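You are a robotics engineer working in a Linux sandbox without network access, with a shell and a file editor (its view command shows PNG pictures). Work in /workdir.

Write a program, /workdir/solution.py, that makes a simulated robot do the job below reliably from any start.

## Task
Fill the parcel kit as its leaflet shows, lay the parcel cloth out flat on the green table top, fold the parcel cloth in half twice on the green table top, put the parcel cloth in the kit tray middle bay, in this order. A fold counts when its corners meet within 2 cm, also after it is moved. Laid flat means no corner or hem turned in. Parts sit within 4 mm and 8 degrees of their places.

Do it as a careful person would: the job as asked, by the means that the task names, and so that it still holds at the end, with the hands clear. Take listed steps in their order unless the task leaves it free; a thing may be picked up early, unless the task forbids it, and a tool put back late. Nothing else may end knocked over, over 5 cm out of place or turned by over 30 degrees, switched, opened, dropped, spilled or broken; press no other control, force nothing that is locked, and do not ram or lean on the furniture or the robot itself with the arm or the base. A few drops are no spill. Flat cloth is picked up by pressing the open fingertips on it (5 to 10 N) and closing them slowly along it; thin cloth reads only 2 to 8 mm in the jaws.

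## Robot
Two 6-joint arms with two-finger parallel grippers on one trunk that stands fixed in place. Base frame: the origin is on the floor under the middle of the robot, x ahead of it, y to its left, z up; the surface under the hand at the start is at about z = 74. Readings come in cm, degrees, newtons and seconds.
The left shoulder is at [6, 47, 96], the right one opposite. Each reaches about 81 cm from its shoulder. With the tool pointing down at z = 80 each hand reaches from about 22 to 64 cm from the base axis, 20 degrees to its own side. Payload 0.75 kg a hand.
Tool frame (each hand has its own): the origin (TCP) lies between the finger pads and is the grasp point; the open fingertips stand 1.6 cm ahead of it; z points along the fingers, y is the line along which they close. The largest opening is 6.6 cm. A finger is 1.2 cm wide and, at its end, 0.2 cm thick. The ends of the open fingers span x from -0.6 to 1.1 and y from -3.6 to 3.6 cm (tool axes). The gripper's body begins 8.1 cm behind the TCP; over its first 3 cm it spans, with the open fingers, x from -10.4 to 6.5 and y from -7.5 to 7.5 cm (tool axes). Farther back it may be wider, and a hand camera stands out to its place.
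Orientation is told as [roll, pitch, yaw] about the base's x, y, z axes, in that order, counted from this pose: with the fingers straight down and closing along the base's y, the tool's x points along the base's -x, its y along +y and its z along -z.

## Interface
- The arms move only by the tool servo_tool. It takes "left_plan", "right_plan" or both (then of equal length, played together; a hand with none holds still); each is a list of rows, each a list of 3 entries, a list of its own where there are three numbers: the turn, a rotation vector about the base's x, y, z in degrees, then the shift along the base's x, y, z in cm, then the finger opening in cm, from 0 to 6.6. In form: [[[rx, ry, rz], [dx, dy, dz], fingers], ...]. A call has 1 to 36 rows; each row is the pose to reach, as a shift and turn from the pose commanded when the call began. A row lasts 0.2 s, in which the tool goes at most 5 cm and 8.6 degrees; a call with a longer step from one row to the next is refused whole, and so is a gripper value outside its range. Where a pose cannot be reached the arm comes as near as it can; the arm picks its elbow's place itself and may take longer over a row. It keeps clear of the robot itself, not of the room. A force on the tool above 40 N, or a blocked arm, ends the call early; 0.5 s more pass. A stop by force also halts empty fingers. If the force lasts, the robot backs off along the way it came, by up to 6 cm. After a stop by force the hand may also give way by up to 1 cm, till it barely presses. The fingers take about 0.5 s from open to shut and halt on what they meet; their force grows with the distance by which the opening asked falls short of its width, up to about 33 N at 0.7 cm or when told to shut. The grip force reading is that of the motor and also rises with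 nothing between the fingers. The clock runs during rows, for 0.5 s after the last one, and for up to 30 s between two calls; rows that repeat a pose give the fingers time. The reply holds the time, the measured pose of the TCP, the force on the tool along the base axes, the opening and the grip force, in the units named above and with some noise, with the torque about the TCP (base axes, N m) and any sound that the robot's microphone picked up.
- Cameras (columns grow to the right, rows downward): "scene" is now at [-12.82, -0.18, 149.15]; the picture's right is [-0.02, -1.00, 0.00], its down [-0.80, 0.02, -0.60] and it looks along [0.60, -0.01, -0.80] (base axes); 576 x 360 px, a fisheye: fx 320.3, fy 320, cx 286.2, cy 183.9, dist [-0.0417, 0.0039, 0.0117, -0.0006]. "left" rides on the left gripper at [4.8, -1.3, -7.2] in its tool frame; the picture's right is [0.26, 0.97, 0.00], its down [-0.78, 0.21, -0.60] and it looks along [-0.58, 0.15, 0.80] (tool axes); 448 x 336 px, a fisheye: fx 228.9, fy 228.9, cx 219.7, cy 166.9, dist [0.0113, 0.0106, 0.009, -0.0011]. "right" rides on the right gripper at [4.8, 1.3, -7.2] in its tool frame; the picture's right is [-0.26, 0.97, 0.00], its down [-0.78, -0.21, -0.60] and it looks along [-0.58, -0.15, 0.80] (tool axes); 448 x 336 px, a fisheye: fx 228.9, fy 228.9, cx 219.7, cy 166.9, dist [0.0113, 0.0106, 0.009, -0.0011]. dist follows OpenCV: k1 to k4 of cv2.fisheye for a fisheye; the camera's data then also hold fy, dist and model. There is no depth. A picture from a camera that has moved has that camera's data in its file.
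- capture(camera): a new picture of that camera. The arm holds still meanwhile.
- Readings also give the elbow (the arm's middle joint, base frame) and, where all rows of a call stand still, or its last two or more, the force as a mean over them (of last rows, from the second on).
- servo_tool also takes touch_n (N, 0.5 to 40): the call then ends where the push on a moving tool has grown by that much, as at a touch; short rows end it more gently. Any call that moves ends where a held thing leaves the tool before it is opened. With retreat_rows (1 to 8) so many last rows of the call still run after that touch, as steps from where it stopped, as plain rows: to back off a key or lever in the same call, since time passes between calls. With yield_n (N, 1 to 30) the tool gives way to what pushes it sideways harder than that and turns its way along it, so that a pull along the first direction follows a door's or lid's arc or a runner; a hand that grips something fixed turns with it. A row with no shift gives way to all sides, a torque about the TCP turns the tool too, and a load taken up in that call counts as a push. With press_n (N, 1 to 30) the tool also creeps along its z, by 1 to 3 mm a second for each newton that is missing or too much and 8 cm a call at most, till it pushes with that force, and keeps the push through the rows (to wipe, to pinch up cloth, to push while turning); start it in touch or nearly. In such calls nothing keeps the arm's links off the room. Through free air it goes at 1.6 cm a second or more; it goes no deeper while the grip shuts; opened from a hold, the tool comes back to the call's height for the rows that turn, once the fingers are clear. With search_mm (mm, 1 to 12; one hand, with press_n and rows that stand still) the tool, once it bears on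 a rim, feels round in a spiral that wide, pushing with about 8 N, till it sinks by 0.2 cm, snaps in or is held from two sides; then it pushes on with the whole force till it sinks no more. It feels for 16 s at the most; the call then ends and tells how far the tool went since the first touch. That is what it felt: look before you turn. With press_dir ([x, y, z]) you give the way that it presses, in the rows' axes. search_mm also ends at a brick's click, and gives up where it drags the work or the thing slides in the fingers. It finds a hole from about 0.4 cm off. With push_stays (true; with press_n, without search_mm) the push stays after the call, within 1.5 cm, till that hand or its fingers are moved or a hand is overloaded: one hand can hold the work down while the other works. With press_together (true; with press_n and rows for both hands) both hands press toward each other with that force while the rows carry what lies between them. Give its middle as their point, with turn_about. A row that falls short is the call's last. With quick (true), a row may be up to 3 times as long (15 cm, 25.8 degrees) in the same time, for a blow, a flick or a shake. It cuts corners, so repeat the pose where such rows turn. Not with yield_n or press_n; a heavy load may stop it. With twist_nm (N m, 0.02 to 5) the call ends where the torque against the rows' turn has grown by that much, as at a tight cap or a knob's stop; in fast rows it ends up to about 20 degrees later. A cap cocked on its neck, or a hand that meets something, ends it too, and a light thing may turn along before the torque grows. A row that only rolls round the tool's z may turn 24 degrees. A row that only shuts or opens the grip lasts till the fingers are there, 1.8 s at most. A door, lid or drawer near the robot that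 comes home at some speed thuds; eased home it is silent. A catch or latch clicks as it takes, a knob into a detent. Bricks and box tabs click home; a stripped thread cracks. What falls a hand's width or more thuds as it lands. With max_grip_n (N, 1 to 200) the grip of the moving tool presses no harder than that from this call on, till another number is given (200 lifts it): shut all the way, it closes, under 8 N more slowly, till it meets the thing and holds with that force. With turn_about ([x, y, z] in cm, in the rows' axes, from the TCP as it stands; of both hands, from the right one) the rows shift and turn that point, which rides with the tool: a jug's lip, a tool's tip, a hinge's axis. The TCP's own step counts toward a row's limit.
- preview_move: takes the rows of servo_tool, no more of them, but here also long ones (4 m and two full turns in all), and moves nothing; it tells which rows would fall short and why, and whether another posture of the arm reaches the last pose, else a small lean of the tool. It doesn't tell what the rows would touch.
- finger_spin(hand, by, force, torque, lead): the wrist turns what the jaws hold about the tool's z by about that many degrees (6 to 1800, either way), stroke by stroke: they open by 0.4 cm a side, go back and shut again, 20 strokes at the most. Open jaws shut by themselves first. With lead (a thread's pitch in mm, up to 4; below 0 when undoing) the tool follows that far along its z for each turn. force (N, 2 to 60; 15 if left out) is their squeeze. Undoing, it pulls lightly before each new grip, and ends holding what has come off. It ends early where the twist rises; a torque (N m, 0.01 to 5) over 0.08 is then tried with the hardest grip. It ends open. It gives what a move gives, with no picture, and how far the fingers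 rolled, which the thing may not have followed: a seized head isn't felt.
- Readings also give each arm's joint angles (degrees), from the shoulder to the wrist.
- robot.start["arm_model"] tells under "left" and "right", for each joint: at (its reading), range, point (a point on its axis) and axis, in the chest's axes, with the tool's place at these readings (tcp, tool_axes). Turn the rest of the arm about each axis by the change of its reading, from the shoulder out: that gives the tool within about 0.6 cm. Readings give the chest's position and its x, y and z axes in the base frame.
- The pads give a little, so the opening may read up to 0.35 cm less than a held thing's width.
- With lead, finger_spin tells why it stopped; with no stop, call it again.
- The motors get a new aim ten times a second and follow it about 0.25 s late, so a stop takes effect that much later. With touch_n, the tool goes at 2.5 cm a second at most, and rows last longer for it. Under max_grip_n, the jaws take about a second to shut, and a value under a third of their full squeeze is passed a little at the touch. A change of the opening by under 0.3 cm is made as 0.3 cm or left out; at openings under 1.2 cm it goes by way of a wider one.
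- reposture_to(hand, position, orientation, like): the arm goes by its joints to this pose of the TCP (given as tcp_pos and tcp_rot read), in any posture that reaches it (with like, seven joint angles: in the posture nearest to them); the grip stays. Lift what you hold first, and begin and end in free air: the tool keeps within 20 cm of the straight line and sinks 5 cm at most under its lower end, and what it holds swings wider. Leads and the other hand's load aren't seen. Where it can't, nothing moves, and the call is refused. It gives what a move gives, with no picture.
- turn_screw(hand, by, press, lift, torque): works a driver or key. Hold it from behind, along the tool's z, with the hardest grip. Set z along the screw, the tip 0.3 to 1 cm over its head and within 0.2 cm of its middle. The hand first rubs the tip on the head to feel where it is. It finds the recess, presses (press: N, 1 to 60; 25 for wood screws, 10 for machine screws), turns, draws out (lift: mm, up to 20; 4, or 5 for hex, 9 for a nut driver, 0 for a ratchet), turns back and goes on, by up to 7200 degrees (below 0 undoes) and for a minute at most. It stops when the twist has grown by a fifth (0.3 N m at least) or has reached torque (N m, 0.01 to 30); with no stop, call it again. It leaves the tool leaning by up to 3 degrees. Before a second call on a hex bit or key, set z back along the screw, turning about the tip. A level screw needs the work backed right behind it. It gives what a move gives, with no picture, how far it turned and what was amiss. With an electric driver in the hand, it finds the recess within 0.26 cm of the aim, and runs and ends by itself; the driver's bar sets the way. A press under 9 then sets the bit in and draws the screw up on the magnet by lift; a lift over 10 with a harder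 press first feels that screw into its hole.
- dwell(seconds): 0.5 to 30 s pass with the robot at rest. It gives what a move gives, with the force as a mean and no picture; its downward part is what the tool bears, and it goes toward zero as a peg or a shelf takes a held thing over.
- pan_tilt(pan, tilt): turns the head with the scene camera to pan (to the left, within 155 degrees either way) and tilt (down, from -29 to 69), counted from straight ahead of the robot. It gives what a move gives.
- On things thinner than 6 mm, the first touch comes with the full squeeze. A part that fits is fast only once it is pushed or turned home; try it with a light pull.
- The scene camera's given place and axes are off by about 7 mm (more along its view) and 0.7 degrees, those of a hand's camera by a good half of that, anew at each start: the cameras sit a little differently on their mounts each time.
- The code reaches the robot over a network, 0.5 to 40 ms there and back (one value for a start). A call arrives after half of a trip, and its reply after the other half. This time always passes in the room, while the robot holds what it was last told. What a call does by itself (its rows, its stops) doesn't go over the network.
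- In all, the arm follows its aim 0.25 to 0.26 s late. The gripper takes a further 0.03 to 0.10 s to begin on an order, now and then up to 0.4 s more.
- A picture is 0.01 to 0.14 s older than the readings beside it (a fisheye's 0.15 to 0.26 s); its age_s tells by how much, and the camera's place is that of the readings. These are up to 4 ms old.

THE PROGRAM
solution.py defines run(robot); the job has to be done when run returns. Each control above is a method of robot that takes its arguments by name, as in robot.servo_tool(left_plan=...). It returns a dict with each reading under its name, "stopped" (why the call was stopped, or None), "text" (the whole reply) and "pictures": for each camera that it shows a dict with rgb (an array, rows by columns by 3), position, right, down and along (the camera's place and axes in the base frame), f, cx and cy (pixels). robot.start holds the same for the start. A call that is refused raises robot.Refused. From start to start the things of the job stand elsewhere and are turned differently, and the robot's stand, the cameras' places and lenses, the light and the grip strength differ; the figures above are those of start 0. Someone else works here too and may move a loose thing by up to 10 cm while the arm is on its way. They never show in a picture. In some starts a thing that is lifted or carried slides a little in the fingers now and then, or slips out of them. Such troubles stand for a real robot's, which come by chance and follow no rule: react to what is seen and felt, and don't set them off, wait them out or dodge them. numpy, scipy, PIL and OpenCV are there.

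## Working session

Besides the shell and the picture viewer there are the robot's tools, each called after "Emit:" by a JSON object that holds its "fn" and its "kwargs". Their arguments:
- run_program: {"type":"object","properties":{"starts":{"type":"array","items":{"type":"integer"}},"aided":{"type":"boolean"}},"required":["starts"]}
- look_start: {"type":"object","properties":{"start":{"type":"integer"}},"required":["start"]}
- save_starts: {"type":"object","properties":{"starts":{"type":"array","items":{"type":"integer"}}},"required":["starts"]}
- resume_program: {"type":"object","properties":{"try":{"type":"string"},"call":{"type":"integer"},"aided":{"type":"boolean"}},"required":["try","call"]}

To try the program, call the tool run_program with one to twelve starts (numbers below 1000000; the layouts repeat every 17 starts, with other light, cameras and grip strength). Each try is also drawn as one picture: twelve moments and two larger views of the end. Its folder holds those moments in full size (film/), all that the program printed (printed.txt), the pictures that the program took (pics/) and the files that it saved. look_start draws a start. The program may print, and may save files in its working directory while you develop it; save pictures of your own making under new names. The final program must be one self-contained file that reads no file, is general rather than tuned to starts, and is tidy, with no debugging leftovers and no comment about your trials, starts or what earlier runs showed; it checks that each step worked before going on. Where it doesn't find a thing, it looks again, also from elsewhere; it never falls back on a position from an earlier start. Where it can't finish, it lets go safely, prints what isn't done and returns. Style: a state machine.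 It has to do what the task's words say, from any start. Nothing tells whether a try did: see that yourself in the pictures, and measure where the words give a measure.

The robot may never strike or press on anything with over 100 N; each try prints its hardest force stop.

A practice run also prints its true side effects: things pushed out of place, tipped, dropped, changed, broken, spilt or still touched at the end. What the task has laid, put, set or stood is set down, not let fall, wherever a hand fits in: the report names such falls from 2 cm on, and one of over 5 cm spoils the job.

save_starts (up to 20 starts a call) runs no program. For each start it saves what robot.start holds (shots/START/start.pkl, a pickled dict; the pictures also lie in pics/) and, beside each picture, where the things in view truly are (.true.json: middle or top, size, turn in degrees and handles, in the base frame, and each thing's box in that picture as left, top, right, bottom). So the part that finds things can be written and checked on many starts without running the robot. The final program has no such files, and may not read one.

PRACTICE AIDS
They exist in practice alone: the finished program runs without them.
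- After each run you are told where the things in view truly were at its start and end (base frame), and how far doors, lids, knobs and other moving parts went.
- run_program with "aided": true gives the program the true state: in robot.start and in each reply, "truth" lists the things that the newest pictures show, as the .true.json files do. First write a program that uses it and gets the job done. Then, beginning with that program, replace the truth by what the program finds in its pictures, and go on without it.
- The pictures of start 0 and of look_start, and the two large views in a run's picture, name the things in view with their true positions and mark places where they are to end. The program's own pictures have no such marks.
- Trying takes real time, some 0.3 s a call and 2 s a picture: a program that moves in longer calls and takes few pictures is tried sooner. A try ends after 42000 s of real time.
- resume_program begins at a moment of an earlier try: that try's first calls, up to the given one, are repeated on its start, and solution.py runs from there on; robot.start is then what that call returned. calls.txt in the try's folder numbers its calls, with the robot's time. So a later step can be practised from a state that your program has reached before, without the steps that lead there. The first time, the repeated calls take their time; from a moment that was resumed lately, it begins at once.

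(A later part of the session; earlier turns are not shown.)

```bash
cd /workdir; ls; ls src dev | head -150
```

```text
dev
pics
runs
shots
solution.py
src
src_014
src_015
src_016
src_016b
src_017
src_020
src_021
src_022
src_023
src_025
src_026
start0
dev:
__pycache__
a1.py
bench.pkl
build.py
cal1.pkl
cal1.py
cal2.py
cal2g.py
cal3.py
cal4.py
cal_0.pkl
cal_10.pkl
cal_7.pkl
cam.py
carve.py
ck.py
col.py
crop.py
cv.py
d1.py
dbg.py
e1.py
e10.py
e11.py
e12.py
e13.py
e2.py
e3.py
e4.py
e5.py
e6.py
e7.py
e8.py
e8_tail.py
e9.py
e9_tail.py
fake.py
fit0.py
flatlog.py
hangs.py
inhand.pkl
inhand_fits.pkl
jit.py
kin.py
lib.py
m.py
ol.py
outlines.pkl
prim.py
q1.py
queue.json
resume.txt
rounds.py
s1.py
s2.py
s3.out
s3.py
sim.py
strat.py
t1.py
t10.py
t11.py
t12.py
t13.py
t14.py
t15.py
t16.py
t17.py
t18.py
t19.py
t2.py
t20.py
t21.py
t22.py
t23.py
t24.py
t25.py
t26.py
t27.py
t28.py
t3.py
t30.py
t31.py
t32.py
t33.py
t34.py
t35.py
t36.py
t37.py
t38.py
t39.py
t4.py
t40.py
t41.py
t42.py
t43.py
t44.py
t45.py
t46.py
t47.py
t48.py
t49.py
t5.py
t50.py
t51.py
t52.py
t53.py
t54.py
t55.py
t56.py
t57.py
t58.py
t59.py
t6.py
t60.py
t61.py
t62.py
t63.py
t64.py
t65.py
t66.py
t67.py
t68.py
t69.py
t7.py
t70.py
t71.py
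t8.py
t9.py
tickets
tl.py
tl2.py
tops.py
tops2.py
vw.py
xl.sh
xp.py
z2.py
zoom.py
zoom1.py

src:
a_base.py
b_vision.py
c_calib.py
d_rig.py
e_find.py
e_outline.py
f_kit.py
## 29 Dec 01:45: 016 fold: hem between hands rolled back, leading finger in a loop dragged cloth. Building own offline cloth sim (dev/jit.py, dev/sim.py) to screen strategies.
## 29 Dec 03:00 model: one layer crease-lift best (0.4-0.8); two layers crease-lift long order 3.4-8.5, short order 2.8-7 (1.1-2.4 with bias); flipped infeasible. Plan: kit robust, spread robust, fold 1 crease-lift, fold 2 variants on real runs.
## 29 Dec 03:15 ideas: undo on a stack slips at the wrong interface (only top layer flattens); undo on bare floor should work. Candidates: (a) edge grip by flex-and-flip (inner finger pins, outer abuts and rises), (b) tip-aiming with right chirality, ridge left, (c) crease-lift with bias. Run 017 = primitive study.
## 29 Dec 03:35 launching run 017 (dev/e8.py, starts 63-74)
## run 017 done: spreading failed in 8/12 (5 rounds); 68,69,71,72 folded
## 29 Dec 04:45 analysis of 017: stretch stopped early (absolute lag test); pair bonuses outweighed cleanliness -> diagonal traps; fetch ruins open cloth; narrow spans 'cannot carry'; tail tucks (trailing path slack at touchdown -> front-load drag).
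Flipped abut fold 2: top layer's ear stands 2-3 cm and falls OUTWARD on release (aim short by ~3.5), bottom layer loops (loses 1-2 + 1.26). Lift the end where the BOTTOM layer protrudes (right end, tips near, usual face). Never print TEXT log lines.
## 29 Dec 04:50: sequential experiments from 017_start71 ck 241 (dev/e9.py, variants popped from dev/queue.json): flipped fold 2 (short aim, wipe), crease-lift fold 2 (1/2 hands), stow by abut pinch on the closed edge with heel at touchdown.
018: flip w=4.6 (extra 1.0) + wipe -> 1.4 cm. stow end (w5.5) -> 6 cm
019: fold again 1.6 (3d 2.0); stow abut along diagonal w4.8: lower layers loop, 2.0 (3d 3.1); wipe in bay drags packet. Next: pinch ACROSS the diagonal
020: fold 1.6 (3d 1.7) w/ wipe 5.0; stow ACROSS diagonal (d3.8, w6.4): 3 layers stay within 1.3, bottom layer slipped out of the jaws while hanging.
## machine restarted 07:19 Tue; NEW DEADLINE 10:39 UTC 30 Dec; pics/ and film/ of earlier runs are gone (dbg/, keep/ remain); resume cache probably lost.
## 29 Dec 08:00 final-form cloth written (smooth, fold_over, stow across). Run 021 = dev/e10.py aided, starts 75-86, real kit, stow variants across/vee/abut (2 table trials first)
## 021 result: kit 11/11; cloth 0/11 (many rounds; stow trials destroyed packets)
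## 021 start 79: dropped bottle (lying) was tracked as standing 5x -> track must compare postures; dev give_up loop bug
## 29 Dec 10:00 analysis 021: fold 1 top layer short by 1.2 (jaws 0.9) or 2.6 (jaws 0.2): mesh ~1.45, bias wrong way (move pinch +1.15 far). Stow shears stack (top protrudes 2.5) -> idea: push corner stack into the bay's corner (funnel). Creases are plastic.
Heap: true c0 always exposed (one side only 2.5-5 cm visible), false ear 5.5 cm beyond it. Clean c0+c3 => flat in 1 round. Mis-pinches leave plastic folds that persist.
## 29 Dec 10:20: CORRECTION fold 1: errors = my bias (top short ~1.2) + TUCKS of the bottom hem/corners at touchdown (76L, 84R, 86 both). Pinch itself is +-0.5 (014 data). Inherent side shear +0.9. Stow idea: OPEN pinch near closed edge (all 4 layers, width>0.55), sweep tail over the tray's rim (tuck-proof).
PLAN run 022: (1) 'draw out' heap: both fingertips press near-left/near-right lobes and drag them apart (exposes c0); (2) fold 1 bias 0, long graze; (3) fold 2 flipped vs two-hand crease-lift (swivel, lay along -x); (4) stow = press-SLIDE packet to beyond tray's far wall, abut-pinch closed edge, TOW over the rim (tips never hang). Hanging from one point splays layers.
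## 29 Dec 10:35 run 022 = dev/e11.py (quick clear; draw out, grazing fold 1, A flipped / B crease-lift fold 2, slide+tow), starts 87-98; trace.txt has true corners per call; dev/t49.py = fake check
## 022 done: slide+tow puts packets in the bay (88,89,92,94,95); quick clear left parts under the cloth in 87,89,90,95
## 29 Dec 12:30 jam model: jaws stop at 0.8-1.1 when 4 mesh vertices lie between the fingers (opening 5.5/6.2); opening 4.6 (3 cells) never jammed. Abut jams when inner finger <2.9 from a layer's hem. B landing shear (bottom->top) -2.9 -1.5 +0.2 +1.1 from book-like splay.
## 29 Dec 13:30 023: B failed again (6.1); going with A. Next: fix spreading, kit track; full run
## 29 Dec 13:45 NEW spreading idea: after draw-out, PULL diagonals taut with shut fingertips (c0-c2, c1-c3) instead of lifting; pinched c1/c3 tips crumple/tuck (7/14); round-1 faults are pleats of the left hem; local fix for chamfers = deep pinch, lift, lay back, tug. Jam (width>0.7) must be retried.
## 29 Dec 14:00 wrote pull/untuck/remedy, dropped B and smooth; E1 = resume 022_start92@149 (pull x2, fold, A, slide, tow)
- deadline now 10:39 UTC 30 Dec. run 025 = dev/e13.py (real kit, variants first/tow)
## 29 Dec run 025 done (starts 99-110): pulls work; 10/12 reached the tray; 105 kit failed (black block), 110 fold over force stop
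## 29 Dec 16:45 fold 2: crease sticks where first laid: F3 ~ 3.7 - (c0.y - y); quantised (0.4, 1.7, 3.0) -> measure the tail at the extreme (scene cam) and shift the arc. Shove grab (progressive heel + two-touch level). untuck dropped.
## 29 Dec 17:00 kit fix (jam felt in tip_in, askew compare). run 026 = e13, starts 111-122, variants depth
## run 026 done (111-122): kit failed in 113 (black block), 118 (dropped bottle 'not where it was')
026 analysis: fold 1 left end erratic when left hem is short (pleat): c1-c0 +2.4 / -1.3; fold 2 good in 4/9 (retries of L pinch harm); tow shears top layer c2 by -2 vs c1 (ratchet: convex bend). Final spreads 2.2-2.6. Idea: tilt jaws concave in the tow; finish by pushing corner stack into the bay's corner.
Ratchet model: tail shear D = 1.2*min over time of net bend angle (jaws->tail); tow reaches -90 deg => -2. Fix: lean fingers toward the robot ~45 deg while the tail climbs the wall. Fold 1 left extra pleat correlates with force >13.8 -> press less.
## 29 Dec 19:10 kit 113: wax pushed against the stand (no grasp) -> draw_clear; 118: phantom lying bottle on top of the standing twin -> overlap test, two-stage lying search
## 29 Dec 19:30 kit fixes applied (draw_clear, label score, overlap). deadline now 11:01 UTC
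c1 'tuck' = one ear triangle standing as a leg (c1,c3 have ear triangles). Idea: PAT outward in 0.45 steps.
```

```bash
cd /workdir; cat src/g_cloth.py
```

```text
# ---------------------------------------------------------------- handling cloth

PLY = 0.1
LEANS = np.array([np.zeros(3)] + [angle * axis for angle in (12, 24, 36, 48) for axis in ring(12)])
LEANED = np.array([rot(lean) for lean in LEANS])


def trailing(end, away, length, drag, slack=0.0):
    """Stops that lay hanging cloth down so that it trails from just short of end in the direction away.

    It hangs taut all the way, so its tail is dragged a little; any slack is piled up halfway along.
    """
    laid, dragged, piled = np.array([[-0.12, 0.04, 0.16, 0.33, 0.55, 0.78, 0.92], [0, 0.25, 0.6, 0.7, 0.8, 0.9, 0.97],
                                     [1, 1, 1, 1, 0, 0, 0]])[..., None]
    length -= slack
    return (end + (length * (1 - laid.clip(0)) ** 1.7 + drag * (1 - dragged)) * away
            + (length * (1 - laid) + slack * piled + 0.7) * Z)


def grazing(tips, length, run):
    """Stops that sweep hanging cloth ahead over the table, from so far before the place for its tips, and then lay it down."""
    ahead = np.r_[-run, 2.5 - run, np.array([0.11, 0.47, 0.77, 0.93, 1]) * (length + 0.5)]
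    heights = np.r_[length + 5.2, length + 2.8, np.array([0.84, 0.6, 0.3, 0.1, 0]) * length + 0.7]
    return tips + ahead[:, None] * X + heights[:, None] * Z


def upright_yaw(T):
    return heading(swing(T[:3, 2], -Z) @ T[:3, 1]) - 90


def contact(T):
    """The point of the shut fingertips that bears on the table at this pose, in the tool's axes."""
    return PAD - 0.85 * np.clip(T[..., 2, :1] / 0.2, -1, 1) * X


class Grab:
    """A pinch: the open fingertips stand about a point, and close along a heading, give or take the slack.

    The cloth is then taken through the stops, with the hand's spins about the vertical; a stop is a
    place for the fingertips in the air, or another grab on the table.
    """

    def __init__(self, point, closing, opening, slack=0):
        self.point, self.closing, self.opening, self.slack = point, closing, opening, slack
        self.draw, self.stops, self.spins = np.zeros(3), (), ()
        self.widths = (0.12, OPEN)

    def attitudes(self, yaw):
        """The orientations of the tool that serve at this yaw, and their costs."""
        pitches = np.arange(-48, 49, 4)
        return tool(yaw, pitches), (pitches / 28) ** 2

    def shutting(self, T, share):
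        """The tool's pose when the fingers have shut by this share, if it stood at T with them open."""
        return T

    def opening_out(self, T, share):
        """The tool's pose when the fingers have opened by this share, if it stood at T with them shut."""
        return shifted(T, -0.9 * share * self.draw)

    def vary(self, width):
        """Changes the grab after it has ended at a wrong width; tells how far that moves the shut fingers."""
        self.opening = min(self.opening + 0.4, OPEN)
        return np.zeros(3)

    @classmethod
    def skid(cls, points, closings, opening, slack=0):
        """A grab that is not shut, but slides on the table through these points."""
        grab, *stops = (cls(point, closing, opening, slack=slack) for point, closing in zip(points, closings))
        grab.stops, grab.spins = stops, np.array(closings[1:]) - closings[0]
        return grab


class Touch(Grab):
    """Fingertips that only bear on a point, so that the hand may lean any way."""

    def attitudes(self, yaw):
        return LEANED @ tool(yaw), (norm(LEANS) / 30) ** 2


class Ear:
    """A corner whose edges run along and across."""

    def __init__(self, tip, along, across):
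        self.tip, self.axes = tip, np.array([along, across])


class Shove(Grab):
    """A pinch at an edge: the outer finger sets out so far inside an ear's edges, and shoves it to the inner one.

    That one stands still, higher by the thickness of the cloth under it; the hand moves on by its draw.
    """

    def __init__(self, ear, margins, opening, thickness, widths=(0.12, OPEN)):
        self.along, self.across = ear.axes
        super().__init__(ear.tip + margins @ ear.axes + opening / 2 * self.along, heading(self.along), opening)
        self.draw, self.thickness, self.widths = opening / 2 * self.along, thickness, widths

    def heel(self, slope):
        return rot(np.degrees(slope) * np.cross(self.along, Z))

    def attitudes(self, yaw):
        R, costs = super().attitudes(yaw)
        return self.heel(self.thickness / self.opening) @ R, costs

    def fingertip(self, T, opening):
        """Where the outer fingertip bears; for an opening below zero, the inner one."""
        return apply(T, contact(T) - opening / 2 * np.sign(T[:3, 1] @ self.along) * Y)

    def rocked(self, T, opening, slope, place):
        """The pose that is steeper than T by this slope, and has that fingertip at this place."""
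        return pose(place, self.heel(slope)) @ shifted(T, -self.fingertip(T, opening))

    def shutting(self, T, share):
        opening = max(self.opening * (1 - share), 2 * self.thickness)
        slope = min(self.thickness * np.interp(share, (0, 0.6), (0.9, 1.35)) / opening, 0.24)
        return self.rocked(T, opening, slope - self.thickness / self.opening,
                           self.fingertip(T, self.opening) + (self.opening - opening) * self.along)

    def vary(self, width):
        wider, shift = (-0.5, -0.5 * self.along) if width > self.widths[1] else (0.3, 0.6 * self.across)
        self.opening = min(self.opening + wider, OPEN)
        self.draw = self.opening / 2 * self.along
        return shift


class Hands:
    """Pinches cloth with one hand or both, carries it and lays it down."""

    def __init__(self, rig, cloth):
        self.rig, self.cloth = rig, cloth

    @property
    def holding(self):
        return [arm for arm in self.rig.arms if arm.grip == 0 and not arm.load and arm.width > 0.07]

    # ------------------------------------------------------------ planning

    def stances(self, arm, stop, yaw):
        """Poses and costs at a stop, for a hand that comes with about this yaw."""
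        if isinstance(stop, Grab):
            _, poses, costs = zip(*self.footings(arm, stop, yaw + wrap(stop.closing + 90 - yaw, 180)))
            return np.concatenate(poses), np.concatenate(costs)
        R = LEANED @ tool(yaw)
        poses = pose(stop - R @ PAD, R)
        return poses, (norm(LEANS) / 30) ** 2 + self.rig.effort(arm, poses, poses, 1.5, [self.cloth])

    def footings(self, arm, grab, yaw):
        """For each yaw about this one: that yaw, and poses and costs for the shut fingers."""
        for off in range(-grab.slack, grab.slack + 1, 15):
            R, costs = grab.attitudes(yaw + off)
            poses = pose(grab.point, R) @ pose(-contact(R))
            poses[:, 2, 3] += grab.point[2] - lowest_tip(poses, grab.opening)
            efforts = self.rig.effort(arm, poses, shifted(poses, 5 * Z), grab.opening, [self.cloth])
            if grab.draw.any():
                poses = shifted(poses, grab.draw)
                efforts = np.maximum(efforts, self.rig.effort(arm, poses, poses, 1.5, [self.cloth]))
            yield yaw + off, poses, costs + (off / 25) ** 2 + efforts

    def pinches(self, arm, grab):
        return [entry for flip in (-90, 90) for entry in self.footings(arm, grab, grab.closing + flip)
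                if np.isfinite(entry[2]).any()]

    def ease(self, arm, grab):
        return min((costs.min() for _, _, costs in self.pinches(arm, grab)), default=np.inf)

    def courses(self, arm, grab):
        """For each yaw at which the hand can pinch: the poses and costs at the pinch and at each stop."""
        for yaw, poses, costs in self.pinches(arm, grab):
            course = [(poses, costs)]
            for stop, spin in zip(grab.stops, grab.spins):
                course.append(self.stances(arm, stop, yaw + spin))
                if not np.isfinite(course[-1][1]).any():
                    break
            else:
                yield course

    def together(self, choices, before):
        """The cheapest cost and poses, one of each hand's choices, that keep the hands apart."""
        ranked = []
        for arm, (poses, costs) in choices.items():
            if before:
                jumps = np.abs(arm.ik(poses)[0] - arm.ik(before[arm])[0]).max(1)
                costs = np.where(jumps < 150, costs + norm(poses[:, :3, 2] - before[arm][:3, 2]), np.inf)
            best = np.argsort(costs)[:min(28, np.isfinite(costs).sum())]
            centres, radii = arm.balls(poses[best], 2.5)
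            ranked.append([(costs[k], poses[k], (own, radii)) for k, own in zip(best, centres)])
        for entries in sorted(itertools.product(*ranked), key=lambda entries: sum(e[0] for e in entries)):
            if len(entries) == 1 or apart(entries[0][2], entries[1][2]) > 2.0:
                return sum(e[0] for e in entries), {arm: e[1] for arm, e in zip(choices, entries)}
        return np.inf, None

    def plan(self, grabs):
        """The cost, and the hands' poses at the pinch and at each stop."""
        def least(courses):
            return sum(costs.min() * (0.2 if k else 1) for course in courses for k, (_, costs) in enumerate(course))

        best = (np.inf, None)
        options = itertools.product(*(list(self.courses(arm, grab)) for arm, grab in grabs.items()))
        for courses in sorted(options, key=least)[:25]:
            total, plan = 0, []
            for choices in zip(*courses):
                if max(total, least(courses)) < best[0]:
                    cost, poses = self.together(dict(zip(grabs, choices)), plan and plan[-1])
                    total += cost * (0.2 if plan else 1)
                    plan.append(poses)
            if len(plan) == len(courses[0]) and total < best[0]:
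                best = (total, plan)
        return best

    def onward(self, stops):
        """The poses that take the hands on through these stops; None if there are none."""
        plan = [{arm: arm.tcp for arm in stops}]
        for own in zip(*stops.values()):
            choices = {arm: self.stances(arm, stop, upright_yaw(arm.tcp)) for arm, stop in zip(stops, own)}
            plan.append(self.together(choices, plan[-1])[1])
            if not plan[-1]:
                return None
        return plan[1:]

    # ------------------------------------------------------------ moving

    def staging(self, arm, T, away):
        """A pose in free air, farther from the other hand, from which the tool glides to T."""
        poses = np.array([shifted(T, 1.5 * away + back * unit(arm.shoulder - pos(T)) + up * Z)
                          for back, up in ((5, 3), (5, 8), (2.5, 8), (0, 8))] + [T])
        ways = np.array([shifted(T, share * (pos(poses) - pos(T))) for share in (1, 0.7, 0.4)])
        gaps = self.rig.clearance(arm, ways.reshape(-1, 4, 4), alone=True).reshape(3, -1) + [[0], [0.5], [1]]
        return poses[np.where(arm.ik(poses)[1] > 0, np.minimum(gaps.min(0), 2.0), -np.inf).argmax()]

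    def hover(self, poses, openings):
        """Brings the hands over these poses, and parks a hand that has none."""
        for arm, opening in openings.items():
            arm.grip = opening
        above = {arm: shifted(T, 5 * Z) for arm, T in poses.items()}
        goals = {arm: arm.park for arm in self.rig.arms if norm(pos(arm.tcp) - pos(arm.park)) > 3} | above
        crowded = len(above) == 2 and apart(*(arm.balls(T, OPEN) for arm, T in above.items())) < 7
        if crowded:
            middle = np.mean([pos(T) for T in above.values()], 0)
            goals = {arm: self.staging(arm, T, unit(pos(T) - middle)) for arm, T in above.items()}
        self.rig.go_all(goals)
        if crowded:
            self.rig.glide({arm: [T] for arm, T in above.items()})

    def press(self, poses, force):
        """Presses the fingertips down at these poses; gives the poses at which they bear."""
        def push(poses):
            self.rig.must({arm: np.array([arm.pressing(arm.ik(T)[0], share * force) for share in (0, 0.4, 0.8, 1)])
                           for arm, T in poses.items()}, free=False, cloth="pressed")

        self.rig.glide({arm: [shifted(T, 0.3 * Z)] for arm, T in poses.items()}, 0.6, free=False, cloth="held")
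        push(poses)
        gaps = {arm: arm.tcp[2, 3] - T[2, 3] for arm, T in poses.items()}
        others = {arm: shifted(poses[arm], (gap - 0.1 * (gap > 0)) * Z) for arm, gap in gaps.items() if abs(gap - 0.05) > 0.25}
        if others:
            push(others)
        log('pressed', [(pos(a.tcp) - pos(T), a.force, a.tcp[2, 1] * 57, a.tcp[2, 0] * 57) for a, T in poses.items()])  # DBG
        return poses | others

    def stroke(self, poses, ways, openings, force):
        """Presses the fingertips down and takes them along their ways, while they slowly go to these openings."""
        poses = self.press(poses, force)
        rows = int(max(abs(openings[arm] - arm.width) for arm in poses) / 0.35) + 1
        paths = {arm: np.array([arm.pressing(arm.ik(ways[arm](T, share))[0], force)
                                for share in np.linspace(0, 1, rows + 1)[1:]]) for arm, T in poses.items()}
        self.rig.must(paths, free=False, openings=openings, cloth="pressed", max_grip_n=200)
        log('stroked', [(pos(a.tcp) - pos(ways[a](T, 1)), a.force, a.width) for a, T in poses.items()])  # DBG

    def level(self, shoves, poses):
        """Feels for the table with the outer fingers and for the cloth with the inner ones; gives the poses at which both bear."""
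        felt = {arm: [] for arm in poses}
        for side in (1, -1):
            openings = {arm: side * arm.width for arm in poses}
            self.press({arm: shoves[arm].rocked(T, openings[arm], 0.09 * side, shoves[arm].fingertip(T, openings[arm]))
                        for arm, T in poses.items()}, 5)
            for arm, T in poses.items():
                felt[arm].append((shoves[arm].fingertip(arm.tcp, openings[arm]) - shoves[arm].fingertip(T, openings[arm]))[2])
        log('level', [(a.name, shoves[a].thickness, 'table', felt[a][0], 'rise', shoves[a].thickness + felt[a][1] - felt[a][0]) for a in poses])  # DBG
        return {arm: shoves[arm].rocked(poses[arm], arm.width, np.clip(inner - outer, -0.25, 0.25) / arm.width,
                                        shoves[arm].fingertip(poses[arm], arm.width) + outer * Z)
                for arm, (outer, inner) in felt.items()}

    def drag(self, plan, force):
        """Presses the fingertips on the cloth at the plan's first poses, and slides it along through the others."""
        self.press(plan[0], force)
        for before, poses in zip(plan, plan[1:]):
            self.rig.glide({arm: [shifted(T, (arm.tcp - before[arm])[2, 3] * Z)] for arm, T in poses.items()},
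                           1.8, force, free=False, cloth="pressed")
            log('dragged', [(pos(a.tcp) - pos(T), a.force, np.degrees(np.arccos(-T[2, 2]))) for a, T in poses.items()])  # DBG
        self.lift(plan[0], 7)

    def lift(self, arms, height):
        """Raises the fingertips to this height, whether or not the pleats stay in them."""
        self.rig.glide({arm: [shifted(arm.tcp, (TABLE + height - lowest_tip(arm.tcp)) * Z)] for arm in arms},
                       0.9, free=False, cloth="held")

    def take(self, grabs, poses):
        """Pinches until each hand holds cloth as thick as its grab is to catch."""
        for attempt in range(4):
            starts = {arm: shifted(T, -grabs[arm].draw) for arm, T in poses.items()}
            self.rig.glide({arm: [shifted(T, Z)] for arm, T in starts.items()})
            if all(isinstance(grab, Shove) for grab in grabs.values()):
                starts = self.level(grabs, starts)
            self.stroke(starts, {arm: grabs[arm].shutting for arm in poses}, dict.fromkeys(poses, 0), 9 + attempt)
            self.lift(poses, 2.0)
            log('lifted', attempt, [(a.name, grabs[a].opening, a.width) for a in poses]); dbg.shots(self, 'pinched')  # DBG
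            poses = {arm: T for arm, T in poses.items() if arm.width < 0.07
                     or attempt < 2 and not grabs[arm].widths[0] <= arm.width <= grabs[arm].widths[1]}
            if not poses:
                return
            widths = {arm: arm.width for arm in poses}
            if any(grabs[arm].draw.any() for arm in poses):
                self.undo(grabs, poses)
            poses = {arm: shifted(T, grabs[arm].vary(widths[arm])) for arm, T in poses.items()}
            self.rig.fingers({arm: grabs[arm].opening for arm in poses})
        raise Retry("a pinch caught no cloth")

    def carry(self, plan, step=2.0, free=False):
        if not plan:
            raise Retry("the hands cannot carry the cloth that way")
        self.rig.glide({arm: [poses[arm] for poses in plan] for arm in plan[0]}, step, free=free, cloth="held")
        if len(self.holding) < len(plan[0]):
            raise Retry("the cloth has left the fingers")

    def stretch(self, poses):
        """Draws the hands apart along y until the cloth holds them back; tells how far apart they are then."""
        (left, right), lags = self.rig.arms, []
        for _ in range(22):
            poses = {left: shifted(poses[left], 0.8 * Y), right: shifted(poses[right], -0.8 * Y)}
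            self.carry([poses], 1.0)
            span = norm(apply(left.tcp, PAD) - apply(right.tcp, PAD))
            lags.append((poses[left] - poses[right] - left.tcp + right.tcp)[1, 3])
            if lags[-1] > min(lags) + 0.8 or span > 41:
                break
        log('stretch', span, lags)  # DBG
        return span

    def undo(self, grabs, poses):
        """Opens the fingers while they press, which smooths the cloth between them."""
        self.stroke(poses, {arm: grabs[arm].opening_out for arm in poses}, {arm: grabs[arm].opening for arm in poses}, 6)
        self.lift(poses, 1.8)

    def lay(self, grabs, plan):
        """Carries the cloth along the plan, undoes the pinches at its end, and draws the hands back."""
        self.carry(plan and plan[:-1] + [{arm: shifted(T, up * Z) for arm, T in plan[-1].items()} for up in (2.4, 0.9)], 1.7)
        dbg.shots(self, 'landing')  # DBG
        self.undo(grabs, plan[-1])
        self.rig.glide({arm: [shifted(arm.tcp, 7 * Z)] for arm in grabs})

    def loosen(self, arms, opening, move, way_out):
        """Opens the fingers a little while the hands make a small move, and draws them out of the cloth."""
        self.rig.glide({arm: [shifted(arm.tcp, move)] for arm in arms}, norm(move) / 4, free=False, cloth="held",
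                       openings=dict.fromkeys(arms, opening))
        self.rig.glide({arm: [shifted(arm.tcp, way_out + onward) for onward in (0, 6 * Z + 2 * unit(arm.shoulder - pos(arm.tcp)))]
                        for arm in arms}, 1.2, free=False, cloth="held")

    def wipe(self, arm, shove, T):
        """Smooths an ear outward: the inner finger pins the cloth while the other sweeps over it."""
        self.rig.glide({arm: [shifted(T, 3.5 * Z)]}, 1.5, openings={arm: 0.9})
        self.stroke({arm: T}, {arm: shove.opening_out}, {arm: OPEN}, 5)
        self.lift([arm], 8)

    def release(self, arms):
        self.rig.fingers({arm: 4.0 for arm in arms}, step=1.5)
        self.rig.glide({arm: [shifted(arm.tcp, 2 * Z), shifted(arm.tcp, 9 * Z)] for arm in arms}, 1.8)
```

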